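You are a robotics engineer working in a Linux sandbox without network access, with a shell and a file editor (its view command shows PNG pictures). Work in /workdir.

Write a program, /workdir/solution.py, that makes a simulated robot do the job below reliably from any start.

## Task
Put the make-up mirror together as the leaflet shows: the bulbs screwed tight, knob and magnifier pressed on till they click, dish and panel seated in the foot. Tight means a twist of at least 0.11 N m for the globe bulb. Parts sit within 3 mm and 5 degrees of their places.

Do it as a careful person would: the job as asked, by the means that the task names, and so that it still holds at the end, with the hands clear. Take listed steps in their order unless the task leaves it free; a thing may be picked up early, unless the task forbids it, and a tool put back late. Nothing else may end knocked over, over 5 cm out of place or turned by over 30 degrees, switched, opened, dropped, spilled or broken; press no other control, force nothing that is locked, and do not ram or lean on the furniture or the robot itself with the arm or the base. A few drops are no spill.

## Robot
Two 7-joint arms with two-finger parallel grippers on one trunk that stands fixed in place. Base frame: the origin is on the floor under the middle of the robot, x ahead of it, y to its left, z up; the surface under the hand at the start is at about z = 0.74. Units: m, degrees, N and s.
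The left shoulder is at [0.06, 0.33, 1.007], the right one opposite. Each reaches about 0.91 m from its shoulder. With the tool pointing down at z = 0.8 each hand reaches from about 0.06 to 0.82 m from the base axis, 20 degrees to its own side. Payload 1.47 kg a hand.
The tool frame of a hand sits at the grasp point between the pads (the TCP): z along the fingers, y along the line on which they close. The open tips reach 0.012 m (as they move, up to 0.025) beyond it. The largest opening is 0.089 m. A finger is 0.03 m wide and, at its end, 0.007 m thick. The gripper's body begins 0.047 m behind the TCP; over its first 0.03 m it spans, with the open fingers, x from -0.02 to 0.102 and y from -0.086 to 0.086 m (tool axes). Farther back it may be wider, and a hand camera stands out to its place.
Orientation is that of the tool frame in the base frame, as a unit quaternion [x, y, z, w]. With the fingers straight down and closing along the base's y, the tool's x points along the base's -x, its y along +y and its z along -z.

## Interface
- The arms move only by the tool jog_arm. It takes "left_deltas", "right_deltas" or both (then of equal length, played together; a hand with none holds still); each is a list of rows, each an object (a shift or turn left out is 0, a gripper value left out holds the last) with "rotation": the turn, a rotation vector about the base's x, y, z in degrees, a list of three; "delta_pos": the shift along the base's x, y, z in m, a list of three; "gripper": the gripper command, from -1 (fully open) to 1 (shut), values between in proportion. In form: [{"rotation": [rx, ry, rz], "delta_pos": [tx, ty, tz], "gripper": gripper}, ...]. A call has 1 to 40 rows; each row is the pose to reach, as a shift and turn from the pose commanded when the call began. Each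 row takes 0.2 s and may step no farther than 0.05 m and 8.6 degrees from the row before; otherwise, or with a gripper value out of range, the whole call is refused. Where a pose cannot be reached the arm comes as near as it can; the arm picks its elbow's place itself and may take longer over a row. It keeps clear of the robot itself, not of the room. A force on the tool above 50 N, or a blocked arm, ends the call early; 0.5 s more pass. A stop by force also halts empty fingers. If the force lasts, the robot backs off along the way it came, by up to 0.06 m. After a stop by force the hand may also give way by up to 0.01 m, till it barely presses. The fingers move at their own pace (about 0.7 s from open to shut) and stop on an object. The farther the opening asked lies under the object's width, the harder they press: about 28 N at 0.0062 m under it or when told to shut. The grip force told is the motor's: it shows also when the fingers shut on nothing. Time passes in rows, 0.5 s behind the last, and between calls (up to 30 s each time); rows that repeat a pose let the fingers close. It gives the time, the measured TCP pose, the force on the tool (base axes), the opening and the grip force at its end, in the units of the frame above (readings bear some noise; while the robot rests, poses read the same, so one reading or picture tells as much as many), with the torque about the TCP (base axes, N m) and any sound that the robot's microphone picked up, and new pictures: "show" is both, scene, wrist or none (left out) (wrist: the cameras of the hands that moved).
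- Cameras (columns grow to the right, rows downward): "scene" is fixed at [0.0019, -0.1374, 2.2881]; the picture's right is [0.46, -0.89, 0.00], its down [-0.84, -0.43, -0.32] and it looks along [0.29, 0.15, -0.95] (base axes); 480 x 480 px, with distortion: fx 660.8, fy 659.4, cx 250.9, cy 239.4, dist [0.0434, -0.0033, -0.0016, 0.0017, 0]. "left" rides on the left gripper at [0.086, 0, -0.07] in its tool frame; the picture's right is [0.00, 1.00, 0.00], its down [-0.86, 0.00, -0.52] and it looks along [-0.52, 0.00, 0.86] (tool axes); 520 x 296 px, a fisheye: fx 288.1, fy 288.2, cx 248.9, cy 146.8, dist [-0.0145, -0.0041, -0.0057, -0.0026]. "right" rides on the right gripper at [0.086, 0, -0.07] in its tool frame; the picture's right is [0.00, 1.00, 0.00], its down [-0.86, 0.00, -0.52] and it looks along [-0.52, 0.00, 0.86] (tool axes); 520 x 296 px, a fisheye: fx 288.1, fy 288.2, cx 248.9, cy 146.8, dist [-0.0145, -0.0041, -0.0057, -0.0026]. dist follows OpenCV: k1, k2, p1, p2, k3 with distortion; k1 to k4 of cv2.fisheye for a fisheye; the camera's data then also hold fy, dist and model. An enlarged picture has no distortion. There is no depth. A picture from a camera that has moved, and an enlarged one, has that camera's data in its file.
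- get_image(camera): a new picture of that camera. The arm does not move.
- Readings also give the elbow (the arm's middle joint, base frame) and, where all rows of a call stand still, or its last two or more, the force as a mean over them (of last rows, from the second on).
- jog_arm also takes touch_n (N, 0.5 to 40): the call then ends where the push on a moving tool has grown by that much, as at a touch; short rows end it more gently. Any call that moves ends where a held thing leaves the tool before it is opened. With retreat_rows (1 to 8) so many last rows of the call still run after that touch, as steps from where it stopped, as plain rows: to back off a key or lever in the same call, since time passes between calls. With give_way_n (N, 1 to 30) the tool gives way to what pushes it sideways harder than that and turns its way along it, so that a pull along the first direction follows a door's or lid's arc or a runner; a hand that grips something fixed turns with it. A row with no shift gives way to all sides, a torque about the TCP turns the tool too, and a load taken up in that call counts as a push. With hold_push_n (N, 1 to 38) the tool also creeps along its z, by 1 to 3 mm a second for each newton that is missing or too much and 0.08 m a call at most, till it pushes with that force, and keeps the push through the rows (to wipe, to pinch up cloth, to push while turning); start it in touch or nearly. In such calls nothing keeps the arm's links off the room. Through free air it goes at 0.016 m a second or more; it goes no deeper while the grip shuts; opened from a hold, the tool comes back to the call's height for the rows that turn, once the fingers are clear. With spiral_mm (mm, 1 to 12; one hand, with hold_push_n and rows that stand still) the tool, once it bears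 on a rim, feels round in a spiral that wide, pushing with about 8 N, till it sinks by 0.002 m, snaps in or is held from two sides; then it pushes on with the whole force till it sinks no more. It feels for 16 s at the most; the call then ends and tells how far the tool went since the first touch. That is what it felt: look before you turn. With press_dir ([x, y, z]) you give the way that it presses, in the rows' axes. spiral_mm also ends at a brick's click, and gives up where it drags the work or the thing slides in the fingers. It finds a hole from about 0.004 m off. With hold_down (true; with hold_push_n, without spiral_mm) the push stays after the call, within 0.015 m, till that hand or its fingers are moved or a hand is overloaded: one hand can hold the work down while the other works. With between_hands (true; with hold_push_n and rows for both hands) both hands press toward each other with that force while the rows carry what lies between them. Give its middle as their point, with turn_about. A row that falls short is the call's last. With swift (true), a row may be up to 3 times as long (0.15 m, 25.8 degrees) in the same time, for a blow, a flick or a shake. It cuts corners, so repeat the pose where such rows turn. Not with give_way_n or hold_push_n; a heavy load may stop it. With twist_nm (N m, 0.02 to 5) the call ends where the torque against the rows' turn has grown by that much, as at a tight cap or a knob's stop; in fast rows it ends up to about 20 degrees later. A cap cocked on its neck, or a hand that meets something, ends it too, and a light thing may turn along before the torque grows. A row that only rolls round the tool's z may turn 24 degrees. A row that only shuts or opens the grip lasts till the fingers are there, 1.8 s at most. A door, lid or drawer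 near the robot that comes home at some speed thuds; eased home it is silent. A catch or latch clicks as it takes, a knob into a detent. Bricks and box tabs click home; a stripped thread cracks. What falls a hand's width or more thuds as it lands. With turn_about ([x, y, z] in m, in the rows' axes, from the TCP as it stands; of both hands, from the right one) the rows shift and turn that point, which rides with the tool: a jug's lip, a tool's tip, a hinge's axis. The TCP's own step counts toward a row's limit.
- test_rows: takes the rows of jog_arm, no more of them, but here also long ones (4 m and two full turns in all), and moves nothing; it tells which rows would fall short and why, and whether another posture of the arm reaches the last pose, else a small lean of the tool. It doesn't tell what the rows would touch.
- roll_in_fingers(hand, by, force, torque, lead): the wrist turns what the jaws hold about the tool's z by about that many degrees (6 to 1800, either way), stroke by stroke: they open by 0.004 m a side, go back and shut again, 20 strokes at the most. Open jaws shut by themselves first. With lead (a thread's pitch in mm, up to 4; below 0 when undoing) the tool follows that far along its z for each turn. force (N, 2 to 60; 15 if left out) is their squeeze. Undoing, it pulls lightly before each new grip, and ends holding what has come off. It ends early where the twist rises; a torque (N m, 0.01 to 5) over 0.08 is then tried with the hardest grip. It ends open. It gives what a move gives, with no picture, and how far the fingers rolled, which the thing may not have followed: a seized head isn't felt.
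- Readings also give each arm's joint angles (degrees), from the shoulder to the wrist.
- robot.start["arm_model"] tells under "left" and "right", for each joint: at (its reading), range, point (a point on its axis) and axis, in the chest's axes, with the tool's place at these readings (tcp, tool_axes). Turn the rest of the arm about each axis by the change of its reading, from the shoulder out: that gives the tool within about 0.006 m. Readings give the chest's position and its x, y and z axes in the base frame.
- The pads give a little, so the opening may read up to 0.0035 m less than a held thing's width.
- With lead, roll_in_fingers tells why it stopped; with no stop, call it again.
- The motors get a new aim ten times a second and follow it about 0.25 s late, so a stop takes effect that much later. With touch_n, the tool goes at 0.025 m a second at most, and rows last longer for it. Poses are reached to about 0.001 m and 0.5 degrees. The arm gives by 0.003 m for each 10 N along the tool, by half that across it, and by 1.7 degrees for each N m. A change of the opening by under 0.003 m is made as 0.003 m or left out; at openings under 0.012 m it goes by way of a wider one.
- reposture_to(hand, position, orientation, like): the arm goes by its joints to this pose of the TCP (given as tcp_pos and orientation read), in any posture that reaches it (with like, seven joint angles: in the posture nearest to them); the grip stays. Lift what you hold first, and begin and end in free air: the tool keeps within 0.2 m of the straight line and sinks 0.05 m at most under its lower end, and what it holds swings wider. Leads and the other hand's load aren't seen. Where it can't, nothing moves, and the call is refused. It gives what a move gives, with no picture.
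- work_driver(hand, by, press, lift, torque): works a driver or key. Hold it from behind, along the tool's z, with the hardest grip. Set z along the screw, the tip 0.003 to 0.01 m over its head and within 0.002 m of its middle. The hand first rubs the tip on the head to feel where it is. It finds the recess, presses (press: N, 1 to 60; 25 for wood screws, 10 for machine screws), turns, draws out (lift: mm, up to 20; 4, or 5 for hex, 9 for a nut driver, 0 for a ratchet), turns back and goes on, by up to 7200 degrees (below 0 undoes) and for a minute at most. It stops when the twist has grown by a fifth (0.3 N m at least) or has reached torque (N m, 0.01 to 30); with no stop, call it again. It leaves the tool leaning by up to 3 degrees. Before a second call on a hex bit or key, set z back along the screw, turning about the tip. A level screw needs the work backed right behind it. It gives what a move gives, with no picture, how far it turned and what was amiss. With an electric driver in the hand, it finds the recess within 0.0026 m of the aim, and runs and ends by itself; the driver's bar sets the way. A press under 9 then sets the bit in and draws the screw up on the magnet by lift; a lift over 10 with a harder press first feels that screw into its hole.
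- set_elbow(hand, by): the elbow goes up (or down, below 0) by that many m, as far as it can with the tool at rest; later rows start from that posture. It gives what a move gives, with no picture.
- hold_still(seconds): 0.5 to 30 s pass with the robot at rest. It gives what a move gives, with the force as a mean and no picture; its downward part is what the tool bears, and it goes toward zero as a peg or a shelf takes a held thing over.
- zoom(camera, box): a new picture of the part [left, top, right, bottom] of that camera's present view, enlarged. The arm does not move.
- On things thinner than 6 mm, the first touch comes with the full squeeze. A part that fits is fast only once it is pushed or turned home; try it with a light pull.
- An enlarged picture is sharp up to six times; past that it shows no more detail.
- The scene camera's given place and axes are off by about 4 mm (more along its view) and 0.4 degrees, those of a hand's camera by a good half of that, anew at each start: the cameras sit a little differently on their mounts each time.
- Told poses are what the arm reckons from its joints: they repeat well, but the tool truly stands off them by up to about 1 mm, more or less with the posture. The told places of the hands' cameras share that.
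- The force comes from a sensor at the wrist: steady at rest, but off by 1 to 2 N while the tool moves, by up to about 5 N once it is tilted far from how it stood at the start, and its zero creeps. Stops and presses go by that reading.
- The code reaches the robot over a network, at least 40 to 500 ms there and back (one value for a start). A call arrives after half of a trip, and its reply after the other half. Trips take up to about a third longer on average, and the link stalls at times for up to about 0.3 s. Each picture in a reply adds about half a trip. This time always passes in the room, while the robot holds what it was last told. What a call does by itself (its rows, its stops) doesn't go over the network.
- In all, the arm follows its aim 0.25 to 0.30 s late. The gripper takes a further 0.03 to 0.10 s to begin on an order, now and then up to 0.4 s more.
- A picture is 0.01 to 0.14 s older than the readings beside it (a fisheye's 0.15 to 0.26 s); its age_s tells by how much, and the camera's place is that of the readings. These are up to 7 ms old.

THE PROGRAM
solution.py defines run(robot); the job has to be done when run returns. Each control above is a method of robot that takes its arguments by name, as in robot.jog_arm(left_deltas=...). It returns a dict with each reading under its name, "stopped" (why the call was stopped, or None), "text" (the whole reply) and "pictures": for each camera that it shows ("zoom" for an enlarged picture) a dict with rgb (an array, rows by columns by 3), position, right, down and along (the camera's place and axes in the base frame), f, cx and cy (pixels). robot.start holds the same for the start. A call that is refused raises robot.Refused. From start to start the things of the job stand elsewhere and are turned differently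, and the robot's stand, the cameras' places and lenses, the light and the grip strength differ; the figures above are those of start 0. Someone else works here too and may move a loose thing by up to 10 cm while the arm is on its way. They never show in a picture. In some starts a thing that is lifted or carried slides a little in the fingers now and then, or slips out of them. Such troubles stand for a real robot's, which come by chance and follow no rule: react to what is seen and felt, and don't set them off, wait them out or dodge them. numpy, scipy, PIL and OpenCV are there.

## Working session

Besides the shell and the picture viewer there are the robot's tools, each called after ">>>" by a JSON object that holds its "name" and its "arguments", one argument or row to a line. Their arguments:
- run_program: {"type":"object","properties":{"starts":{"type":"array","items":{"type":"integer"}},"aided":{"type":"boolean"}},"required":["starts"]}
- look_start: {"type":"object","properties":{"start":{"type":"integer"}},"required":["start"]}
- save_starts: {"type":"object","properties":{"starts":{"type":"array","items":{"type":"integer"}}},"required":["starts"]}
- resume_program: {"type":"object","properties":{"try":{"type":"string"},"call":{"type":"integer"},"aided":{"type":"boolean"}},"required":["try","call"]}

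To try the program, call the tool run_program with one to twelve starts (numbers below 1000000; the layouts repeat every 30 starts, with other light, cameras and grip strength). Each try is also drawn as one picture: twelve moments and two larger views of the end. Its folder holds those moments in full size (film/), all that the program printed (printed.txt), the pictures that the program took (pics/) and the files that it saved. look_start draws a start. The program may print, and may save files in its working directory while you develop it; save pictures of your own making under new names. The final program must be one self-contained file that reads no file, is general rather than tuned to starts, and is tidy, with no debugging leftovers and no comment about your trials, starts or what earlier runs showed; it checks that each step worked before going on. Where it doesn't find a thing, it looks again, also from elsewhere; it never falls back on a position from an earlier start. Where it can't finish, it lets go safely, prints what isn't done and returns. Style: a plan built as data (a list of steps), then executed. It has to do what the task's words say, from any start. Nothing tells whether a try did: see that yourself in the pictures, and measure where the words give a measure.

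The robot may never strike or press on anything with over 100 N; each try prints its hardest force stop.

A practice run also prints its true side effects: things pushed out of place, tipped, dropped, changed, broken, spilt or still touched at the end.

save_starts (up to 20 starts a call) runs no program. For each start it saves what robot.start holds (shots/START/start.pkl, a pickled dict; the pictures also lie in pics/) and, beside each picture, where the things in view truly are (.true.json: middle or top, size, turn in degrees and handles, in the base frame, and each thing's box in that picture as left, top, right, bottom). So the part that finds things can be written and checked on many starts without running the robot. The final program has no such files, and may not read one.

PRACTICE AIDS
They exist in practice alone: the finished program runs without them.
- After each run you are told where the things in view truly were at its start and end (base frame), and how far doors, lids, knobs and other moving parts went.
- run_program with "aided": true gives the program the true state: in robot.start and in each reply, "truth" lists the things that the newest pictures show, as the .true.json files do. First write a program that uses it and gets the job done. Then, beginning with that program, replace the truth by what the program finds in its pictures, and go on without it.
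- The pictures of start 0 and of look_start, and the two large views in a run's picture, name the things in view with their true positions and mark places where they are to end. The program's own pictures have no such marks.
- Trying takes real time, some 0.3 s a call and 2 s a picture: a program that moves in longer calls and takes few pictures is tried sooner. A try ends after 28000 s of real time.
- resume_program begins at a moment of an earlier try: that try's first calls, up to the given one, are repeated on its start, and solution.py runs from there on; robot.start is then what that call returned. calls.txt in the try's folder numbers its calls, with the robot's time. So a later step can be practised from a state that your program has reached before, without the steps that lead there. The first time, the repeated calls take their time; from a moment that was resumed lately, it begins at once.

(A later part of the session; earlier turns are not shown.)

>>> {"name": "run_program", "arguments": {
  "starts": [30,31,32,33,34,35,36,37,38,39,40,41]
}}

```text
start 30: the program ran to its end; ended at 1703 s after 965 calls; force stops 0; side effects: none; picture: runs/040_start30/film.png
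truly, at the start (base frame, m): mirror foot middle [0.395, 0.127, 0.762], turned -104.0 degrees; mirror panel middle [0.377, 0.424, 0.782], turned -68.0 degrees; pink ring dish middle [0.362, -0.177, 0.756], turned 0.0 degrees; globe bulb middle [0.312, -0.049, 0.771], turned 90.0 degrees; globe bulb middle [0.374, -0.049, 0.771], turned 90.0 degrees; globe bulb middle [0.436, -0.049, 0.771], turned 90.0 degrees; globe bulb middle [0.539, -0.135, 0.756], turned 175.0 degrees; globe bulb middle [0.433, -0.317, 0.756], turned -161.0 degrees; globe bulb middle [0.436, -0.106, 0.771], turned 90.0 degrees; dimmer knob middle [0.296, -0.177, 0.752], turned 90.0 degrees; round magnifier middle [0.449, -0.189, 0.751], turned -53.0 degrees; blue parts tray middle [0.374, -0.121, 0.749], turned -90.0 degrees; mirror leaflet middle [0.73, 0.202, 0.873], turned -85.0 degrees
truly, at the end (base frame, m): mirror foot middle [0.541, 0.135, 0.762], turned -90.0 degrees; mirror panel middle [0.551, 0.136, 0.882], turned -90.0 degrees; pink ring dish middle [0.511, 0.171, 0.78], turned -91.0 degrees; globe bulb middle [0.531, 0.221, 0.976], turned 90.0 degrees; globe bulb middle [0.532, 0.049, 0.976], turned 90.0 degrees; globe bulb middle [0.531, 0.221, 0.896], turned 90.0 degrees; globe bulb middle [0.531, 0.221, 0.816], turned -90.0 degrees; globe bulb middle [0.532, 0.049, 0.816], turned 90.0 degrees; globe bulb middle [0.532, 0.049, 0.896], turned 90.0 degrees; dimmer knob middle [0.511, 0.099, 0.785], turned 120.0 degrees; round magnifier middle [0.538, 0.109, 0.826], turned -90.0 degrees; foam mirror rest middle [0.389, 0.431, 0.755], turned -67.0 degrees; blue parts tray middle [0.374, -0.12, 0.749], turned -90.0 degrees
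seat the dish: the dish is not where it was
screw in bulb 3: the bulb's thread does not take
The mirror is put together.

start 31: the program ran to its end; ended at 1841 s after 946 calls; force stops 0; side effects: none; picture: runs/040_start31/film.png
truly, at the start (base frame, m): mirror foot middle [0.459, 0.134, 0.762], turned 82.0 degrees; mirror panel middle [0.381, 0.404, 0.782], turned -76.0 degrees; pink ring dish middle [0.549, -0.167, 0.756], turned 111.0 degrees; globe bulb middle [0.383, -0.066, 0.771], turned 98.0 degrees; globe bulb middle [0.445, -0.058, 0.771], turned 98.0 degrees; globe bulb middle [0.506, -0.05, 0.771], turned 98.0 degrees; globe bulb middle [0.485, -0.204, 0.76], turned 96.0 degrees; globe bulb middle [0.55, -0.27, 0.756], turned -100.0 degrees; globe bulb middle [0.371, -0.216, 0.758], turned 85.0 degrees; dimmer knob middle [0.384, -0.194, 0.752], turned 97.0 degrees; round magnifier middle [0.483, -0.301, 0.747], turned 172.0 degrees; blue parts tray middle [0.454, -0.129, 0.749], turned -82.0 degrees; mirror leaflet middle [0.791, 0.174, 0.873], turned -93.0 degrees
truly, at the end (base frame, m): mirror foot middle [0.517, 0.174, 0.762], turned -69.0 degrees; mirror panel middle [0.527, 0.178, 0.882], turned -69.0 degrees; pink ring dish middle [0.476, 0.196, 0.78], turned 111.0 degrees; globe bulb middle [0.477, 0.251, 0.896], turned 111.0 degrees; globe bulb middle [0.54, 0.091, 0.976], turned 111.0 degrees; globe bulb middle [0.477, 0.251, 0.976], turned -69.0 degrees; globe bulb middle [0.54, 0.091, 0.896], turned 111.0 degrees; globe bulb middle [0.54, 0.091, 0.816], turned 111.0 degrees; globe bulb middle [0.477, 0.251, 0.816], turned -69.0 degrees; dimmer knob middle [0.503, 0.13, 0.785], turned 117.0 degrees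; round magnifier middle [0.524, 0.149, 0.826], turned -69.0 degrees; foam mirror rest middle [0.394, 0.409, 0.755], turned -76.0 degrees; blue parts tray middle [0.452, -0.131, 0.749], turned -83.0 degrees
The mirror is put together.

start 32: the program ran to its end; ended at 1683 s after 918 calls; force stops 0; side effects: none; picture: runs/040_start32/film.png
truly, at the start (base frame, m): mirror foot middle [0.415, 0.155, 0.762], turned 173.0 degrees; mirror panel middle [0.424, 0.371, 0.782], turned -92.0 degrees; pink ring dish middle [0.543, -0.111, 0.752], turned 103.0 degrees; globe bulb middle [0.325, -0.035, 0.771], turned 87.0 degrees; globe bulb middle [0.387, -0.038, 0.771], turned 87.0 degrees; globe bulb middle [0.449, -0.041, 0.771], turned 87.0 degrees; globe bulb middle [0.357, -0.171, 0.76], turned -80.0 degrees; globe bulb middle [0.334, -0.273, 0.756], turned 136.0 degrees; globe bulb middle [0.383, -0.096, 0.771], turned -109.0 degrees; dimmer knob middle [0.302, -0.162, 0.752], turned 87.0 degrees; round magnifier middle [0.446, -0.169, 0.751], turned 87.0 degrees; blue parts tray middle [0.383, -0.11, 0.749], turned -93.0 degrees; mirror leaflet middle [0.715, 0.178, 0.873], turned -96.0 degrees; foam mirror rest middle [0.438, 0.37, 0.755], turned -92.0 degrees
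truly, at the end (base frame, m): mirror foot middle [0.529, 0.135, 0.762], turned -89.0 degrees; mirror panel middle [0.539, 0.136, 0.882], turned -89.0 degrees; pink ring dish middle [0.498, 0.17, 0.78], turned 92.0 degrees; globe bulb middle [0.518, 0.221, 0.976], turned 91.0 degrees; globe bulb middle [0.522, 0.049, 0.976], turned 91.0 degrees; globe bulb middle [0.518, 0.221, 0.896], turned 91.0 degrees; globe bulb middle [0.518, 0.221, 0.816], turned -88.0 degrees; globe bulb middle [0.522, 0.049, 0.816], turned -88.0 degrees; globe bulb middle [0.522, 0.049, 0.896], turned -89.0 degrees; dimmer knob middle [0.5, 0.098, 0.785], turned -1.0 degrees; round magnifier middle [0.527, 0.11, 0.826], turned 91.0 degrees; foam mirror rest middle [0.438, 0.371, 0.755], turned -92.0 degrees; blue parts tray middle [0.382, -0.108, 0.749], turned -93.0 degrees
put the knob on its shaft: the knob does not go into its place
The mirror is put together.

start 33: the program ran to its end; ended at 354 s after 201 calls; force stops 0; side effects: none; picture: runs/040_start33/film.png
truly, at the start (base frame, m): mirror foot middle [0.46, 0.117, 0.762], turned -130.0 degrees; mirror panel middle [0.535, 0.366, 0.782], turned -87.0 degrees; pink ring dish middle [0.607, -0.258, 0.752], turned -158.0 degrees; globe bulb middle [0.436, -0.053, 0.771], turned 90.0 degrees; globe bulb middle [0.498, -0.053, 0.771], turned 90.0 degrees; globe bulb middle [0.56, -0.053, 0.771], turned 90.0 degrees; globe bulb middle [0.637, -0.18, 0.756], turned 96.0 degrees; globe bulb middle [0.568, -0.153, 0.76], turned 158.0 degrees; globe bulb middle [0.47, -0.183, 0.76], turned -8.0 degrees; dimmer knob middle [0.42, -0.181, 0.752], turned 90.0 degrees; round magnifier middle [0.48,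 -0.296, 0.747], turned 15.0 degrees; blue parts tray middle [0.498, -0.125, 0.749], turned -90.0 degrees
truly, at the end (base frame, m): mirror foot middle [0.518, 0.131, 0.762], turned -90.0 degrees; mirror panel middle [0.535, 0.366, 0.782], turned -87.0 degrees; pink ring dish middle [0.607, -0.258, 0.752], turned -158.0 degrees; globe bulb middle [0.436, -0.053, 0.771], turned 90.0 degrees; globe bulb middle [0.498, -0.053, 0.771], turned 90.0 degrees; globe bulb middle [0.56, -0.053, 0.771], turned 90.0 degrees; globe bulb middle [0.637, -0.18, 0.756], turned 96.0 degrees; globe bulb middle [0.57, -0.143, 0.76], turned 80.0 degrees; globe bulb middle [0.477, -0.165, 0.761], turned 71.0 degrees; dimmer knob middle [0.49, 0.087, 0.79], turned 125.0 degrees; round magnifier middle [0.48, -0.296, 0.747], turned 15.0 degrees; blue parts tray middle [0.498, -0.125, 0.749], turned -90.0 degrees
put the knob on its shaft: the knob does not sit in its place
put the knob on its shaft: the knob lies otherwise than it did
put the knob on its shaft: the knob lies otherwise than it did
put the knob on its shaft: the knob lies otherwise than it did
put the knob on its shaft: the knob lies otherwise than it did
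put the knob on its shaft: the knob lies otherwise than it did
put the knob on its shaft: the knob lies otherwise than it did
put the knob on its shaft: the knob lies otherwise than it did
put the knob on its shaft: the knob lies otherwise than it did
put the knob on its shaft: the knob lies otherwise than it did
Not done: put the knob on its shaft; press the knob till it clicks; seat the dish; seat the panel; steady the mirror; screw in bulb 1; screw in bulb 2; screw in bulb 3; screw in bulb 4; screw in bulb 5; screw in bulb 6; put the magnifier on its peg; press the magnifier till it clicks

start 34: the program ran to its end; ended at 1699 s after 972 calls; force stops 0; side effects: none; picture: runs/040_start34/film.png
truly, at the start (base frame, m): mirror foot middle [0.463, 0.131, 0.762], turned -73.0 degrees; mirror panel middle [0.423, 0.408, 0.782], turned -108.0 degrees; pink ring dish middle [0.573, -0.257, 0.752], turned 58.0 degrees; globe bulb middle [0.386, -0.053, 0.771], turned 90.0 degrees; globe bulb middle [0.448, -0.053, 0.771], turned 90.0 degrees; globe bulb middle [0.51, -0.053, 0.771], turned 90.0 degrees; globe bulb middle [0.619, -0.068, 0.754], turned -33.0 degrees; globe bulb middle [0.417, -0.171, 0.761], turned -92.0 degrees; globe bulb middle [0.424, -0.319, 0.757], turned 69.0 degrees; dimmer knob middle [0.37, -0.181, 0.752], turned 90.0 degrees; round magnifier middle [0.514, -0.181, 0.751], turned 90.0 degrees; blue parts tray middle [0.448, -0.125, 0.749], turned -90.0 degrees; mirror leaflet middle [0.764, 0.073, 0.873], turned -80.0 degrees; foam mirror rest middle [0.437, 0.403, 0.755], turned -108.0 degrees
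truly, at the end (base frame, m): mirror foot middle [0.558, 0.143, 0.762], turned -88.0 degrees; mirror panel middle [0.568, 0.144, 0.882], turned -88.0 degrees; pink ring dish middle [0.526, 0.177, 0.78], turned 93.0 degrees; globe bulb middle [0.551, 0.057, 0.976], turned 92.0 degrees; globe bulb middle [0.546, 0.229, 0.896], turned 92.0 degrees; globe bulb middle [0.546, 0.229, 0.976], turned 92.0 degrees; globe bulb middle [0.551, 0.057, 0.896], turned 92.0 degrees; globe bulb middle [0.546, 0.229, 0.816], turned 92.0 degrees; globe bulb middle [0.551, 0.057, 0.816], turned -88.0 degrees; dimmer knob middle [0.529, 0.106, 0.785], turned 92.0 degrees; round magnifier middle [0.556, 0.117, 0.826], turned 92.0 degrees; foam mirror rest middle [0.438, 0.405, 0.755], turned -108.0 degrees; blue parts tray middle [0.448, -0.124, 0.749], turned -90.0 degrees
stand the foot facing the robot: the foot is not where it was
The mirror is put together.

start 35: the program ran to its end; ended at 1489 s after 956 calls; force stops 0; side effects: none; picture: runs/040_start35/film.png
truly, at the start (base frame, m): mirror foot middle [0.482, -0.005, 0.762], turned 20.0 degrees; mirror panel middle [0.502, 0.262, 0.782], turned -73.0 degrees; pink ring dish middle [0.646, -0.195, 0.752], turned -32.0 degrees; globe bulb middle [0.436, -0.153, 0.771], turned 90.0 degrees; globe bulb middle [0.498, -0.153, 0.771], turned 90.0 degrees; globe bulb middle [0.56, -0.153, 0.771], turned 90.0 degrees; globe bulb middle [0.472, -0.251, 0.76], turned -37.0 degrees; globe bulb middle [0.492, -0.376, 0.754], turned -99.0 degrees; globe bulb middle [0.41, -0.383, 0.754], turned -93.0 degrees; dimmer knob middle [0.42, -0.281, 0.752], turned 90.0 degrees; round magnifier middle [0.554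, -0.409, 0.747], turned 92.0 degrees; foam mirror rest middle [0.515, 0.266, 0.755], turned -73.0 degrees; blue parts tray middle [0.498, -0.225, 0.749], turned -90.0 degrees
truly, at the end (base frame, m): mirror foot middle [0.649, 0.032, 0.762], turned -88.0 degrees; mirror panel middle [0.659, 0.033, 0.882], turned -88.0 degrees; pink ring dish middle [0.617, 0.067, 0.78], turned -88.0 degrees; globe bulb middle [0.637, 0.118, 0.896], turned 91.0 degrees; globe bulb middle [0.642, -0.054, 0.976], turned 91.0 degrees; globe bulb middle [0.637, 0.118, 0.976], turned 95.0 degrees; globe bulb middle [0.642, -0.054, 0.896], turned -88.0 degrees; globe bulb middle [0.637, 0.118, 0.816], turned 91.0 degrees; globe bulb middle [0.642, -0.054, 0.816], turned 91.0 degrees; dimmer knob middle [0.62, -0.005, 0.785], turned 122.0 degrees; round magnifier middle [0.647, 0.006, 0.826], turned -88.0 degrees; blue parts tray middle [0.497, -0.224, 0.749], turned -90.0 degrees; foam mirror rest middle [0.515, 0.267, 0.755], turned -73.0 degrees
The mirror is put together.

start 36: the program ran to its end; ended at 1799 s after 912 calls; force stops 0; side effects: none; picture: runs/040_start36/film.png
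truly, at the start (base frame, m): mirror foot middle [0.464, 0.086, 0.762], turned 30.0 degrees; mirror panel middle [0.432, 0.344, 0.782], turned -103.0 degrees; pink ring dish middle [0.507, -0.222, 0.756], turned 102.0 degrees; globe bulb middle [0.386, -0.103, 0.771], turned 90.0 degrees; globe bulb middle [0.448, -0.103, 0.771], turned 90.0 degrees; globe bulb middle [0.51, -0.103, 0.771], turned 90.0 degrees; globe bulb middle [0.386, -0.16, 0.771], turned 90.0 degrees; globe bulb middle [0.406, -0.328, 0.756], turned -38.0 degrees; globe bulb middle [0.427, -0.239, 0.76], turned 102.0 degrees; dimmer knob middle [0.37, -0.231, 0.752], turned 90.0 degrees; round magnifier middle [0.592, -0.258, 0.747], turned -97.0 degrees; blue parts tray middle [0.448, -0.175, 0.749], turned -90.0 degrees; foam mirror rest middle [0.446, 0.341, 0.755], turned -103.0 degrees; mirror leaflet middle [0.758, 0.055, 0.873], turned -83.0 degrees
truly, at the end (base frame, m): mirror foot middle [0.568, 0.084, 0.762], turned -88.0 degrees; mirror panel middle [0.578, 0.085, 0.882], turned -88.0 degrees; pink ring dish middle [0.537, 0.119, 0.78], turned 91.0 degrees; globe bulb middle [0.556, 0.171, 0.896], turned 92.0 degrees; globe bulb middle [0.561, -0.001, 0.976], turned 92.0 degrees; globe bulb middle [0.556, 0.171, 0.976], turned 92.0 degrees; globe bulb middle [0.561, -0.001, 0.896], turned 92.0 degrees; globe bulb middle [0.561, -0.001, 0.816], turned -88.0 degrees; globe bulb middle [0.556, 0.171, 0.816], turned -88.0 degrees; dimmer knob middle [0.539, 0.048, 0.785], turned 121.0 degrees; round magnifier middle [0.566, 0.059, 0.826], turned -88.0 degrees; blue parts tray middle [0.448, -0.175, 0.749], turned -90.0 degrees; foam mirror rest middle [0.446, 0.342, 0.755],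 turned -103.0 degrees
The mirror is put together.

start 37: the program ran to its end; ended at 1642 s after 882 calls; force stops 0; side effects: none; picture: runs/040_start37/film.png
truly, at the start (base frame, m): mirror foot middle [0.612, 0.186, 0.762], turned 2.0 degrees; mirror panel middle [0.508, 0.398, 0.782], turned -96.0 degrees; pink ring dish middle [0.565, -0.158, 0.756], turned -39.0 degrees; globe bulb middle [0.474, -0.042, 0.771], turned 94.0 degrees; globe bulb middle [0.536, -0.037, 0.771], turned 94.0 degrees; globe bulb middle [0.597, -0.032, 0.771], turned 94.0 degrees; globe bulb middle [0.478, -0.099, 0.771], turned 94.0 degrees; globe bulb middle [0.59, -0.274, 0.756], turned -100.0 degrees; globe bulb middle [0.634, -0.142, 0.76], turned 117.0 degrees; dimmer knob middle [0.468, -0.171, 0.752], turned 94.0 degrees; round magnifier middle [0.504, -0.29, 0.747], turned -26.0 degrees; blue parts tray middle [0.541, -0.109, 0.749], turned -86.0 degrees; foam mirror rest middle [0.522, 0.397, 0.755], turned -96.0 degrees; mirror leaflet middle [0.847, 0.174, 0.873], turned -89.0 degrees
truly, at the end (base frame, m): mirror foot middle [0.549, 0.155, 0.762], turned -89.0 degrees; mirror panel middle [0.56, 0.154, 0.882], turned -89.0 degrees; pink ring dish middle [0.519, 0.19, 0.78], turned 92.0 degrees; globe bulb middle [0.539, 0.24, 0.896], turned 91.0 degrees; globe bulb middle [0.541, 0.068, 0.976], turned 91.0 degrees; globe bulb middle [0.539, 0.24, 0.976], turned 91.0 degrees; globe bulb middle [0.541, 0.068, 0.896], turned 91.0 degrees; globe bulb middle [0.541, 0.068, 0.816], turned 91.0 degrees; globe bulb middle [0.539, 0.24, 0.816], turned 91.0 degrees; dimmer knob middle [0.52, 0.118, 0.785], turned 126.0 degrees; round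 magnifier middle [0.547, 0.128, 0.826], turned 91.0 degrees; foam mirror rest middle [0.521, 0.398, 0.755], turned -96.0 degrees; blue parts tray middle [0.541, -0.109, 0.749], turned -86.0 degrees
The mirror is put together.

start 38: the program ran to its end; ended at 1609 s after 882 calls; force stops 0; side effects: none; picture: runs/040_start38/film.png
truly, at the start (base frame, m): mirror foot middle [0.392, 0.128, 0.762], turned -132.0 degrees; mirror panel middle [0.425, 0.43, 0.782], turned -76.0 degrees; pink ring dish middle [0.386, -0.181, 0.756], turned 0.0 degrees; globe bulb middle [0.336, -0.053, 0.771], turned 90.0 degrees; globe bulb middle [0.398, -0.053, 0.771], turned 90.0 degrees; globe bulb middle [0.46, -0.053, 0.771], turned 90.0 degrees; globe bulb middle [0.491, -0.272, 0.756], turned 36.0 degrees; globe bulb middle [0.398, -0.11, 0.771], turned 90.0 degrees; globe bulb middle [0.46, -0.11, 0.771], turned 90.0 degrees; dimmer knob middle [0.32, -0.181, 0.752], turned 90.0 degrees; round magnifier middle [0.544, -0.14, 0.747], turned -13.0 degrees; blue parts tray middle [0.398, -0.125, 0.749], turned -90.0 degrees; mirror leaflet middle [0.722, 0.193, 0.873], turned -83.0 degrees; foam mirror rest middle [0.438, 0.434, 0.755], turned -76.0 degrees
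truly, at the end (base frame, m): mirror foot middle [0.543, 0.162, 0.762], turned -77.0 degrees; mirror panel middle [0.553, 0.164, 0.882], turned -77.0 degrees; pink ring dish middle [0.506, 0.189, 0.78], turned 103.0 degrees; globe bulb middle [0.516, 0.244, 0.976], turned 103.0 degrees; globe bulb middle [0.516, 0.244, 0.896], turned 103.0 degrees; globe bulb middle [0.553, 0.076, 0.976], turned 103.0 degrees; globe bulb middle [0.553, 0.076, 0.816], turned 103.0 degrees; globe bulb middle [0.553, 0.076, 0.896], turned 103.0 degrees; globe bulb middle [0.516, 0.244, 0.816], turned 103.0 degrees; dimmer knob middle [0.522, 0.12, 0.785], turned 132.0 degrees; round magnifier middle [0.546, 0.136, 0.826], turned 103.0 degrees; foam mirror rest middle [0.438, 0.434, 0.755], turned -76.0 degrees; blue parts tray middle [0.398, -0.125, 0.749], turned -90.0 degrees
The mirror is put together.

start 39: the program ran to its end; ended at 1486 s after 897 calls; force stops 0; side effects: none; picture: runs/040_start39/film.png
truly, at the start (base frame, m): mirror foot middle [0.369, 0.09, 0.762], turned -85.0 degrees; mirror panel middle [0.367, 0.348, 0.782], turned -91.0 degrees; pink ring dish middle [0.418, -0.365, 0.752], turned -116.0 degrees; globe bulb middle [0.336, -0.103, 0.771], turned 90.0 degrees; globe bulb middle [0.398, -0.103, 0.771], turned 90.0 degrees; globe bulb middle [0.46, -0.103, 0.771], turned 90.0 degrees; globe bulb middle [0.539, -0.255, 0.756], turned -131.0 degrees; globe bulb middle [0.514, -0.324, 0.756], turned 12.0 degrees; globe bulb middle [0.396, -0.311, 0.754], turned -109.0 degrees; dimmer knob middle [0.32, -0.231, 0.752], turned 90.0 degrees; round magnifier middle [0.41, -0.224, 0.751], turned 97.0 degrees; mirror leaflet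 middle [0.708, 0.012, 0.873], turned -83.0 degrees; blue parts tray middle [0.398, -0.175, 0.749], turned -90.0 degrees; foam mirror rest middle [0.381, 0.348, 0.755], turned -91.0 degrees
truly, at the end (base frame, m): mirror foot middle [0.505, 0.092, 0.762], turned -89.0 degrees; mirror panel middle [0.516, 0.093, 0.882], turned -89.0 degrees; pink ring dish middle [0.474, 0.127, 0.78], turned 91.0 degrees; globe bulb middle [0.494, 0.178, 0.976], turned 91.0 degrees; globe bulb middle [0.498, 0.006, 0.976], turned 91.0 degrees; globe bulb middle [0.494, 0.178, 0.896], turned 91.0 degrees; globe bulb middle [0.498, 0.006, 0.896], turned 91.0 degrees; globe bulb middle [0.498, 0.006, 0.816], turned 91.0 degrees; globe bulb middle [0.494, 0.178, 0.816], turned 91.0 degrees; dimmer knob middle [0.476, 0.055, 0.785], turned 121.0 degrees; round magnifier middle [0.503, 0.066, 0.826], turned -89.0 degrees; blue parts tray middle [0.398, -0.175, 0.749], turned -90.0 degrees; foam mirror rest middle [0.381, 0.35, 0.755], turned -91.0 degrees
seat the dish: the dish does not go into its place
The mirror is put together.

start 40: the program ran to its end; ended at 1683 s after 1041 calls; force stops 0; side effects: none; picture: runs/040_start40/film.png
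truly, at the start (base frame, m): mirror foot middle [0.476, 0.074, 0.762], turned 153.0 degrees; mirror panel middle [0.516, 0.335, 0.782], turned -87.0 degrees; pink ring dish middle [0.509, -0.231, 0.756], turned 44.0 degrees; globe bulb middle [0.436, -0.103, 0.771], turned 90.0 degrees; globe bulb middle [0.498, -0.103, 0.771], turned 90.0 degrees; globe bulb middle [0.56, -0.103, 0.771], turned 90.0 degrees; globe bulb middle [0.436, -0.16, 0.771], turned 90.0 degrees; globe bulb middle [0.568, -0.225, 0.758], turned 157.0 degrees; globe bulb middle [0.636, -0.171, 0.756], turned -97.0 degrees; dimmer knob middle [0.42, -0.231, 0.752], turned 90.0 degrees; round magnifier middle [0.571, -0.344, 0.747], turned -140.0 degrees; blue parts tray middle [0.498, -0.175, 0.749], turned -90.0 degrees; foam mirror rest middle [0.53, 0.335, 0.755], turned -87.0 degrees
truly, at the end (base frame, m): mirror foot middle [0.625, 0.096, 0.762], turned -89.0 degrees; mirror panel middle [0.635, 0.097, 0.882], turned -89.0 degrees; pink ring dish middle [0.593, 0.132, 0.78], turned 91.0 degrees; globe bulb middle [0.614, 0.182, 0.976], turned 91.0 degrees; globe bulb middle [0.613, 0.182, 0.896], turned 91.0 degrees; globe bulb middle [0.618, 0.01, 0.976], turned 91.0 degrees; globe bulb middle [0.618, 0.01, 0.896], turned 91.0 degrees; globe bulb middle [0.614, 0.182, 0.816], turned 91.0 degrees; globe bulb middle [0.618, 0.01, 0.816], turned -89.0 degrees; dimmer knob middle [0.596, 0.06, 0.785], turned 121.0 degrees; round magnifier middle [0.623, 0.071, 0.826], turned -89.0 degrees; blue parts tray middle [0.5, -0.178, 0.749], turned -89.0 degrees; foam mirror rest middle [0.529, 0.336, 0.755], turned -87.0 degrees
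screw in bulb 5: the bulb is not where it was
screw in bulb 5: the bulb is not where it was
screw in bulb 6: the bulb is not where it was
screw in bulb 6: the bulb is not where it was
screw in bulb 6: the bulb is not where it was
The mirror is put together.

start 41: the program ran to its end; ended at 1624 s after 953 calls; force stops 0; side effects: none; picture: runs/040_start41/film.png
truly, at the start (base frame, m): mirror foot middle [0.489, 0.149, 0.762], turned 24.0 degrees; mirror panel middle [0.443, 0.394, 0.782], turned -85.0 degrees; pink ring dish middle [0.601, -0.273, 0.752], turned 62.0 degrees; globe bulb middle [0.436, -0.053, 0.771], turned 90.0 degrees; globe bulb middle [0.498, -0.053, 0.771], turned 90.0 degrees; globe bulb middle [0.56, -0.053, 0.771], turned 90.0 degrees; globe bulb middle [0.436, -0.11, 0.771], turned 90.0 degrees; globe bulb middle [0.474, -0.184, 0.76], turned -166.0 degrees; globe bulb middle [0.548, -0.27, 0.754], turned -71.0 degrees; dimmer knob middle [0.42, -0.181, 0.752], turned 90.0 degrees; round magnifier middle [0.641, -0.141, 0.747], turned 73.0 degrees; blue parts tray middle [0.498, -0.125, 0.749], turned -90.0 degrees; mirror leaflet middle [0.81, 0.16, 0.873], turned -102.0 degrees
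truly, at the end (base frame, m): mirror foot middle [0.554, 0.165, 0.762], turned -79.0 degrees; mirror panel middle [0.564, 0.168, 0.882], turned -79.0 degrees; pink ring dish middle [0.517, 0.194, 0.78], turned 101.0 degrees; globe bulb middle [0.528, 0.248, 0.896], turned 101.0 degrees; globe bulb middle [0.562, 0.079, 0.976], turned 101.0 degrees; globe bulb middle [0.528, 0.248, 0.976], turned 101.0 degrees; globe bulb middle [0.562, 0.079, 0.896], turned 101.0 degrees; globe bulb middle [0.528, 0.248, 0.816], turned 101.0 degrees; globe bulb middle [0.562, 0.079, 0.816], turned -79.0 degrees; dimmer knob middle [0.532, 0.124, 0.785], turned 102.0 degrees; round magnifier middle [0.557, 0.14, 0.826], turned 101.0 degrees; foam mirror rest middle [0.457, 0.397, 0.755], turned -85.0 degrees; blue parts tray middle [0.499, -0.125, 0.749], turned -90.0 degrees
find the parts: not found: magnifier
stand the foot facing the robot: the foot is not where it was
seat the dish: the bulb is not where it was
The mirror is put together.
```

```bash
cd /workdir; sed -n '/== step 2/,$p' runs/040_start33/log.txt | cut -c1-230 | head -110; cat /tmp/s0.txt | wc -l; grep "|\|FAIL" /tmp/s0.txt | cut -c1-300
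```

```text
== step 2 put the knob on its shaft at call 66 116s real 215
  rate aim_camera 96 options cost 0.7 0.9s [-0.12 0.37 -0.92] [-0.71 0.62 0.34]
   .67 118s r rep [0.4096 -0.2092 0.8988] w0.0886 F [0.2 0.2 0.0] Tz0.01 [7 -10 0 141 27 57 -146] 
  look  #70 bulb [0.4623 -0.1816 0.7605] d [-0.7 0.2 -0.0] rot [0.95 -0.33 0.03] m [0.41 0.40 0.35 0.40 0.42 0.93] seen [1.00]
  look  #71 knob [0.4197 -0.1815 0.7610] d [-0.5 0.3 -0.0] rot [0.00 0.00 1.00] m [0.85 0.85] seen [1.00]
  rate take 1080 options cost 1.4 1.3s [0.00 0.00 -1.00] [-1.00 0.00 0.00]
   .72 123s r jog [0.4097 -0.2092 0.8992] w0.0385 F [0.0 -0.2 -0.2] Tz0.00 j7 -146 
   .73 125s r rep [0.4194 -0.1820 0.8385] w0.0385 F [-0.3 -0.1 -0.1] Tz-0.01 [13 -3 9 144 1 39 -158] 
   .74 129s r jog [0.4200 -0.1817 0.8047] w0.0385 F [-0.2 0.1 -0.3] Tz0.01 j7 -157 {'touch_n': 5}
  look  #76 knob [0.4196 -0.1814 0.7610] d [-0.1 0.1 -0.0] rot [0.00 0.00 1.00] m [0.80 0.80] seen [1.00]
   .77 132s r jog [0.4194 -0.1810 0.8033] w0.0385 F [0.2 0.3 0.1] Tz0.01 j7 -157 
   .78 133s r jog [0.4195 -0.1811 0.8034] w0.0385 F [-0.1 0.1 0.0] Tz0.01 j7 -157 
   .79 138s r jog [0.4199 -0.1812 0.7743] w0.0385 F [-0.2 0.1 -0.1] Tz0.01 j7 -156 {'touch_n': 5}
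   .80 139s r jog [0.4199 -0.1812 0.7742] w0.0248 F [0.0 0.0 -0.1] Tz0.01 j7 -156 
   .81 140s r jog [0.4196 -0.1816 0.7948] w0.0248 F [0.2 0.4 -0.5] Tz-0.01 j7 -157 
   .82 142s r jog [0.4202 -0.1813 0.8390] w0.0248 F [-0.1 0.1 -0.2] Tz0.00 j7 -158 
  measure  #84 knob [0.4201 -0.1812 0.8251] d [-0.3 0.3 0.3] rot [0.01 0.01 1.00] m [0.98 0.99 0.98 0.98 0.85 0.98] seen [0.74]
   .85 146s r rep [0.4876 0.0945 0.8417] w0.0248 F [0.0 0.0 -0.4] Tz-0.00 [44 32 1 94 -0 53 -165] 
  look  #87 foot [0.5184 0.1311 0.7750] d [1.7 -0.6 0.0] rot [-0.0 -0.0 0.1] m [0.72 0.96] seen [0.53]
  measure  #88 knob [0.4875 0.0945 0.8282] d [0.1 -0.3 0.0] rot [0.00 -0.00 1.00] m [0.99 0.99 0.99 0.99 0.24 0.99] seen [0.77]
   .89 151s r jog [0.4873 0.0960 0.8186] w0.0248 F [-0.1 0.2 -0.5] Tz-0.00 j7 -165 
   .90 152s r jog [0.4892 0.0950 0.8182] w0.0248 F [0.3 -0.3 -0.6] Tz0.00 j7 -165 
   .91 154s r jog [0.4896 0.0954 0.8141] w0.0248 F [-0.3 -0.2 0.7] Tz-0.00 j7 -165 {'touch_n': 4} STOP
   .92 156s r jog [0.4901 0.0961 0.8142] w0.0248 F [-1.7 -1.8 6.9] Tz0.01 j7 -165 {'hold_push_n': 8}
   .93 173s r jog [0.4913 0.0898 0.8111] w0.0248 F [4.6 1.0 7.6] Tz0.02 j7 -164 {'hold_push_n': 9, 'spiral_mm': 4} the right tool went since the first touch: [0.0013, -0.0063, -0.0029]
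   .94 174s r jog [0.4914 0.0898 0.8111] w0.0248 F [2.1 0.2 5.6] Tz0.01 j7 -164 
   .95 175s r jog [0.4914 0.0898 0.8111] w0.0248 F [3.0 0.9 3.9] Tz0.02 j7 -164 
   .96 176s r jog [0.4915 0.0899 0.8112] w0.0248 F [0.6 -0.8 3.9] Tz-0.00 j7 -164 
   .97 178s r jog [0.4904 0.0899 0.8113] w0.0248 F [0.3 -0.5 -0.4] Tz0.00 j7 -164 {'touch_n': 4} STOP
  insert knob lead 0.008 short 4.8 lateral [1.9 -5.2 0.0] calls 9
   .98 179s r jog [0.4897 0.0902 0.8112] w0.0338 F [0.3 -0.1 -0.6] Tz0.00 j7 -164 
   .99 180s r jog [0.4869 0.0953 0.8415] w0.0338 F [-0.1 0.1 -0.3] Tz-0.00 j7 -163 
  look  #101 foot [0.5179 0.1310 0.7750] d [-0.5 -0.1 -0.0] rot [0.0 0.0 -0.0] m [0.96 0.96] seen [0.69]
  confirm FAIL #102 knob [0.4879 0.0950 0.7950] d [0.0 0.0 0.0] rot [0.00 0.00 1.00] m [0.13 0.35] seen [1.00]
!! put the knob on its shaft: the knob does not sit in its place
   .104 186s r rep [0.4463 0.0815 1.0667] w0.0338 F [-0.8 -0.4 0.0] Tz0.01 [36 22 4 73 17 90 -122] 
  look  #107 knob [0.4918 0.0838 0.7920] d [0.7 0.3 0.0] rot [0.00 0.00 1.00] m [0.45 0.45] seen [0.65]
  stock 2s wall -0.513 knob [0.492 0.084 0.792] -0
  rate aim_camera 96 options cost 0.5 0.2s [-0.12 0.37 -0.92] [-0.71 0.62 0.34]
   .108 190s r rep [0.4820 0.0563 0.9298] w0.0338 F [-0.1 -0.5 -0.2] Tz-0.00 [33 17 3 105 27 54 -117] 
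  look  #111 knob [0.4915 0.0842 0.7920] d [-0.3 0.4 -0.0] rot [-0.00 0.00 1.00] m [0.52 0.52] seen [0.66]
  rate take 1080 options cost 1.4 0.6s [0.00 0.00 -1.00] [-0.50 0.87 0.00]
   .112 195s r rep [0.4915 0.0846 0.8695] w0.0338 F [-0.1 0.1 -0.1] Tz0.00 [45 30 -2 92 1 58 -77] 
   .113 196s r jog [0.4917 0.0845 0.8697] w0.0392 F [-0.2 0.2 -0.2] Tz0.01 j7 -77 
   .114 201s r jog [0.4916 0.0840 0.8349] w0.0392 F [0.1 0.2 -0.2] Tz0.02 j7 -77 {'touch_n': 5}
  look  #116 knob [0.4874 0.0919 0.7920] d [-4.1 7.7 -0.0] rot [0.00 -0.00 1.00] m [0.36 0.41 0.36] seen [0.71]
!! put the knob on its shaft: the knob lies otherwise than it did
   .118 205s r jog [0.4916 0.0838 0.8693] w0.0389 F [-0.2 0.0 -0.4] Tz0.01 j7 -76 
  rate aim_camera 96 options cost 0.3 0.1s [0.07 0.00 -1.00] [-1.00 0.00 -0.07]
   .119 207s r rep [0.4401 0.0917 0.9249] w0.0392 F [0.1 -0.1 -0.3] Tz0.01 [47 19 3 101 -4 58 -129] 
  look  #122 knob [0.4833 0.0881 0.7920] d [-4.1 -3.8 0.0] rot [-0.00 0.00 1.00] m [0.25 0.32 0.41] seen [0.67]
  rate take 1080 options cost 1.2 0.7s [0.00 0.00 -1.00] [0.26 0.97 0.00]
   .123 213s r rep [0.4833 0.0883 0.8701] w0.0392 F [-0.2 0.0 -0.3] Tz0.01 [44 29 0 93 -0 58 -30] 
   .124 217s r jog [0.4832 0.0881 0.8346] w0.0392 F [-0.1 -0.2 -0.2] Tz-0.00 j7 -30 {'touch_n': 5}
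  look  #126 knob [0.4894 0.0936 0.7920] d [6.1 5.5 -0.0] rot [0.00 -0.00 1.00] m [0.34 0.42 0.20] seen [0.71]
!! put the knob on its shaft: the knob lies otherwise than it did
   .128 222s r jog [0.4833 0.0880 0.8701] w0.0392 F [0.0 0.2 -0.6] Tz-0.00 j7 -30 
  rate aim_camera 96 options cost 0.3 0.1s [0.07 0.00 -1.00] [-1.00 0.00 -0.07]
   .129 225s r rep [0.4425 0.0939 0.9245] w0.0392 F [0.2 -0.1 -0.4] Tz-0.00 [46 20 3 100 -5 59 -128] 
  look  #132 knob [0.4836 0.0882 0.7920] d [-5.9 -5.4 0.0] rot [-0.00 -0.00 1.00] m [0.24 0.37 0.20 0.23] seen [0.67]
  rate take 1080 options cost 1.3 0.7s [0.00 0.00 -1.00] [0.71 0.71 0.00]
   .133 231s r rep [0.4840 0.0880 0.8699] w0.0392 F [0.0 0.0 -0.5] Tz0.00 [47 29 -3 93 2 57 -1] 
   .134 235s r jog [0.4833 0.0881 0.8349] w0.0392 F [-0.3 0.0 -0.4] Tz0.01 j7 -1 {'touch_n': 5}
  look  #136 knob [0.4930 0.0970 0.7920] d [9.4 8.8 0.0] rot [0.00 -0.00 1.00] m [0.35 0.28 0.25] seen [0.71]
!! put the knob on its shaft: the knob lies otherwise than it did
   .138 240s r jog [0.4833 0.0885 0.8703] w0.0392 F [-0.1 0.4 -0.2] Tz0.01 j7 -1 
  rate aim_camera 96 options cost 0.4 0.3s [0.07 0.00 -1.00] [-1.00 0.00 -0.07]
   .139 243s r rep [0.4459 0.0969 0.9249] w0.0392 F [0.0 -0.3 -0.6] Tz0.00 [46 20 3 98 -5 59 -128] 
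  look  #142 knob [0.4831 0.0878 0.7920] d [-9.8 -9.3 0.0] rot [-0.00 0.00 1.00] m [0.21 0.40 0.15 0.13] seen [0.67]
  rate take 1080 options cost 1.3 0.6s [0.00 0.00 -1.00] [0.97 0.26 0.00]
   .143 250s r rep [0.4840 0.0876 0.8699] w0.0392 F [-0.5 0.0 -0.2] Tz-0.00 [45 29 0 94 -0 57 30] 
   .144 254s r jog [0.4822 0.0874 0.8343] w0.0389 F [-0.1 -0.2 -0.2] Tz0.00 j7 30 {'touch_n': 5}
  look  #146 knob [0.4946 0.0905 0.7920] d [11.4 2.7 -0.0] rot [0.00 -0.00 1.00] m [0.35 0.25 0.35 0.28] seen [0.71]
!! put the knob on its shaft: the knob lies otherwise than it did
   .148 259s r jog [0.4828 0.0887 0.8698] w0.0392 F [-0.3 -0.2 -0.4] Tz0.03 j7 30 
  rate aim_camera 96 options cost 0.4 0.1s [0.07 0.00 -1.00] [-1.00 0.00 -0.07]
   .149 263s r rep [0.4475 0.0905 0.9245] w0.0392 F [-0.2 0.2 -0.3] Tz0.01 [45 20 3 100 -5 58 -129] 
  look  #152 knob [0.4834 0.0880 0.7920] d [-11.2 -2.5 0.0] rot [-0.00 -0.00 1.00] m [0.25 0.42 0.19] seen [0.67]
  rate take 1080 options cost 1.5 0.6s [0.00 0.00 -1.00] [-0.00 -1.00 0.00]
   .153 272s r rep [0.4838 0.0876 0.8698] w0.0392 F [-0.2 -0.2 -0.1] Tz0.01 [46 29 -2 94 1 57 134] 
   .154 276s r jog [0.4833 0.0882 0.8351] w0.0389 F [-0.1 -0.2 -0.1] Tz0.00 j7 134 {'touch_n': 5}
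  look  #156 knob [0.4904 0.0905 0.7920] d [7.0 2.5 0.0] rot [-0.00 -0.00 1.00] m [0.62 0.52 0.62] seen [0.73]
!! put the knob on its shaft: the knob lies otherwise than it did
   .158 281s r jog [0.4831 0.0881 0.8693] w0.0392 F [-0.2 -0.1 -0.4] Tz0.00 j7 134 
  rate aim_camera 96 options cost 0.5 0.3s [0.57 -0.37 -0.73] [0.44 -0.62 0.65]
   .159 283s r rep [0.4305 0.1174 0.9164] w0.0392 F [0.4 0.3 -0.3] Tz0.00 [66 28 -1 94 -45 72 134] 
  look  #162 knob [0.4916 0.0847 0.7920] d [1.2 -5.8 0.0] rot [0.00 0.00 1.00] m [0.37 0.37 0.37] seen [0.66]
  rate take 1080 options cost 1.4 0.6s [0.00 0.00 -1.00] [0.50 -0.87 0.00]
   .163 288s r rep [0.4915 0.0849 0.8696] w0.0392 F [-0.7 -0.2 -0.2] Tz0.00 [44 30 0 93 -0 57 104] 
   .164 292s r jog [0.4918 0.0848 0.8349] w0.0389 F [-0.2 -0.1 -0.5] Tz-0.01 j7 104 {'touch_n': 5}
  look  #166 knob [0.4866 0.0900 0.7920] d [-5.1 5.3 0.0] rot [0.00 -0.00 1.00] m [0.45 0.43] seen [0.71]
!! put the knob on its shaft: the knob lies otherwise than it did
   .168 296s r jog [0.4914 0.0840 0.8695] w0.0392 F [-0.1 -0.1 -0.4] Tz-0.00 j7 104 
  rate aim_camera 96 options cost 0.4 0.4s [-0.07 0.00 -1.00] [1.00 0.00 -0.07]
   .169 299s r rep [0.5342 0.0901 0.9246] w0.0392 F [-0.3 -0.2 -0.2] Tz0.01 [40 38 1 70 2 75 40] 
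  look  #172 knob [0.4853 0.0845 0.7920] d [-1.3 -5.5 -0.0] rot [0.00 0.00 1.00] m [0.40 0.35 0.40] seen [0.65]
  rate take 1080 options cost 1.4 1.2s [0.00 0.00 -1.00] [-0.50 -0.87 0.00]
   .173 305s r rep [0.4853 0.0843 0.8698] w0.0392 F [-0.4 0.0 0.1] Tz0.00 [46 29 -2 94 1 58 163] 
   .174 309s r jog [0.4855 0.0847 0.8347] w0.0389 F [0.0 0.0 -0.1] Tz0.00 j7 163 {'touch_n': 5}
  look  #176 knob [0.4939 0.0886 0.7920] d [8.6 4.1 -0.0] rot [-0.00 0.00 1.00] m [0.56 0.34 0.40] seen [0.71]
!! put the knob on its shaft: the knob lies otherwise than it did
   .178 314s r jog [0.4848 0.0841 0.8697] w0.0392 F [-0.9 0.1 -0.8] Tz-0.00 j7 164 
  rate aim_camera 96 options cost 0.4 0.3s [0.28 0.00 -0.96] [0.96 -0.00 0.28]
   .179 317s r rep [0.4932 0.0882 0.9327] w0.0392 F [0.3 0.2 -0.8] Tz-0.01 [47 19 1 101 -16 49 57] 
  look  #182 knob [0.4894 0.0826 0.7920] d [-4.5 -6.0 0.0] rot [0.00 -0.00 1.00] m [0.48 0.33] seen [0.66]
  rate take 1080 options cost 1.8 0.9s [0.00 0.00 -1.00] [0.87 -0.50 0.00]
   .183 321s r rep [0.4895 0.0834 0.8702] w0.0392 F [-0.3 -0.3 -0.5] Tz0.01 [44 30 0 93 -0 57 74] 
   .184 326s r jog [0.4894 0.0820 0.8341] w0.0389 F [-0.5 -0.1 -0.3] Tz-0.02 j7 74 {'touch_n': 5}
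  look  #186 knob [0.4856 0.0868 0.7920] d [-3.8 4.2 0.0] rot [0.00 -0.00 1.00] m [0.66 0.52] seen [0.71]
!! put the knob on its shaft: the knob lies otherwise than it did
89
167 FAIL at 11 35s moves 327 stand [0.15 0.  ] foam 0.59,0.38,-96 work 0.50,0.15,-70 | 10x screw in bulb 5: there is no room to grip the bulb
196 FAIL at 1 28s moves 2 stand [ 0.05 -0.1 ] foam 0.41,0.25,-109 work - | 10x stand the foot facing the robot: there is no free place to build the mirror
```

```bash
cd /workdir; for s in 30 31 32 33 34 35 36 37 38 39 40 41; do echo "--- $s"; grep -h "insert knob\|insert dish\|insert panel\|insert magn" runs/040_start$s/log.txt | cut -c1-120; done; ls runs/040_start33 | head -60
```

```text
--- 30
  insert knob lead 0.008 short 0.6 lateral [-0.3 -0.4 0.0] calls 4
  insert dish lead 0.007 short -1.5 lateral [0.1 -0.2 0.0] calls 4
  insert panel lead 0.027 short 0.8 lateral [0.5 -0.5 0.0] calls 3
  insert magnifier lead 0.007 short 2.3 lateral [-0.0 -0.4 1.2] calls 6
--- 31
  insert knob lead 0.008 short 1.3 lateral [-0.5 0.3 0.0] calls 3
  insert dish lead 0.007 short -0.5 lateral [0.6 0.0 0.0] calls 3
  insert panel lead 0.027 short 0.0 lateral [0.7 0.1 0.0] calls 3
  insert magnifier lead 0.007 short 2.9 lateral [-0.1 0.3 -0.2] calls 5
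--- 32
  insert knob lead 0.008 short 6.4 lateral [1.0 -0.0 0.0] calls 7
  insert knob lead 0.008 short 1.0 lateral [-0.2 0.2 0.0] calls 3
  insert dish lead 0.007 short -0.8 lateral [0.4 0.6 0.0] calls 2
  insert panel lead 0.027 short 0.0 lateral [0.4 -0.5 0.0] calls 2
  insert magnifier lead 0.007 short 0.6 lateral [-0.0 -0.4 1.2] calls 5
--- 33
  insert knob lead 0.008 short 4.8 lateral [1.9 -5.2 0.0] calls 9
--- 34
  insert knob lead 0.008 short 2.1 lateral [-1.3 -0.9 0.0] calls 5
  insert dish lead 0.007 short 0.9 lateral [-1.2 0.5 0.0] calls 7
  insert panel lead 0.027 short -0.6 lateral [0.3 0.3 0.0] calls 3
  insert magnifier lead 0.007 short 1.6 lateral [0.0 -0.9 0.0] calls 6
--- 35
  insert knob lead 0.008 short 0.8 lateral [-0.7 -0.7 0.0] calls 5
  insert dish lead 0.007 short -0.9 lateral [0.6 0.3 0.0] calls 3
  insert panel lead 0.027 short -0.3 lateral [0.2 0.7 0.0] calls 3
  insert magnifier lead 0.007 short 1.9 lateral [-0.0 0.5 0.5] calls 5
--- 36
  insert knob lead 0.008 short -0.1 lateral [-0.9 -0.1 0.0] calls 9
  insert dish lead 0.007 short -0.3 lateral [0.4 0.2 0.0] calls 3
  insert panel lead 0.027 short -0.0 lateral [0.4 -0.1 0.0] calls 3
  insert magnifier lead 0.007 short 3.1 lateral [-0.0 -0.7 0.8] calls 5
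--- 37
  insert knob lead 0.008 short 1.2 lateral [-0.6 -0.3 0.0] calls 5
  insert dish lead 0.007 short 0.9 lateral [-1.4 0.3 0.0] calls 5
  insert panel lead 0.027 short 0.2 lateral [-0.4 -0.1 0.0] calls 3
  insert magnifier lead 0.007 short 2.4 lateral [-0.0 0.8 0.1] calls 4
--- 38
  insert knob lead 0.008 short -0.3 lateral [-0.0 0.5 0.0] calls 5
  insert dish lead 0.007 short -1.4 lateral [-0.0 -0.1 0.0] calls 5
  insert panel lead 0.027 short 0.8 lateral [0.1 0.3 0.0] calls 3
  insert magnifier lead 0.007 short 0.8 lateral [0.4 -2.1 1.3] calls 4
--- 39
  insert knob lead 0.008 short 0.5 lateral [-0.3 0.1 0.0] calls 3
  insert dish lead 0.007 short 3.1 lateral [-0.4 -0.2 0.0] calls 6
  insert dish lead 0.007 short -0.6 lateral [-0.0 -0.0 0.0] calls 3
  insert panel lead 0.027 short 0.4 lateral [0.0 -0.8 0.0] calls 3
  insert magnifier lead 0.007 short 3.3 lateral [0.0 -0.1 0.2] calls 5
--- 40
  insert knob lead 0.008 short 2.0 lateral [-1.6 -0.5 0.0] calls 5
  insert dish lead 0.007 short 0.5 lateral [-0.6 0.3 0.0] calls 6
  insert panel lead 0.027 short 0.2 lateral [1.1 -0.6 0.0] calls 3
  insert magnifier lead 0.007 short 2.9 lateral [0.0 0.0 0.4] calls 4
--- 41
  insert knob lead 0.008 short 1.5 lateral [-1.0 -0.5 0.0] calls 5
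  insert dish lead 0.007 short -0.1 lateral [-0.6 0.4 0.0] calls 3
  insert panel lead 0.027 short 0.4 lateral [-0.1 -0.1 0.0] calls 3
  insert magnifier lead 0.007 short 3.4 lateral [0.0 -0.1 0.5] calls 5
calls.txt
film
film.png
log.txt
p0021_look_knob.pkl
p0022_look_magnifier.pkl
p0023_look_bulb.pkl
p0024_look_bulb.pkl
p0025_look_bulb.pkl
p0045_look_dish.pkl
p0050_look_foot.pkl
p0053_look_foot.pkl
p0065_look_foot.pkl
p0070_look_bulb.pkl
p0071_look_knob.pkl
p0076_look_knob.pkl
p0084_measure_knob.pkl
p0087_look_foot.pkl
p0088_measure_knob.pkl
p0101_look_foot.pkl
p0102_confirm_knob.pkl
p0107_look_knob.pkl
p0111_look_knob.pkl
p0116_look_knob.pkl
p0122_look_knob.pkl
p0126_look_knob.pkl
p0132_look_knob.pkl
p0136_look_knob.pkl
p0142_look_knob.pkl
p0146_look_knob.pkl
p0152_look_knob.pkl
p0156_look_knob.pkl
p0162_look_knob.pkl
p0166_look_knob.pkl
p0172_look_knob.pkl
p0176_look_knob.pkl
p0182_look_knob.pkl
p0186_look_knob.pkl
p0192_look_knob.pkl
p0196_look_knob.pkl
pics
printed.txt
solution.py
state0.pkl
state1.pkl
state2.pkl
v0021_look_knob0.jpg
v0022_look_magnifier0.jpg
v0023_look_bulb0.jpg
v0024_look_bulb0.jpg
v0025_look_bulb0.jpg
v0045_look_dish0.jpg
v0050_look_foot0.jpg
v0053_look_foot0.jpg
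v0065_look_foot0.jpg
v0070_look_bulb0.jpg
v0071_look_knob0.jpg
v0076_look_knob0.jpg
v0084_measure_knob0.jpg
v0087_look_foot0.jpg
```

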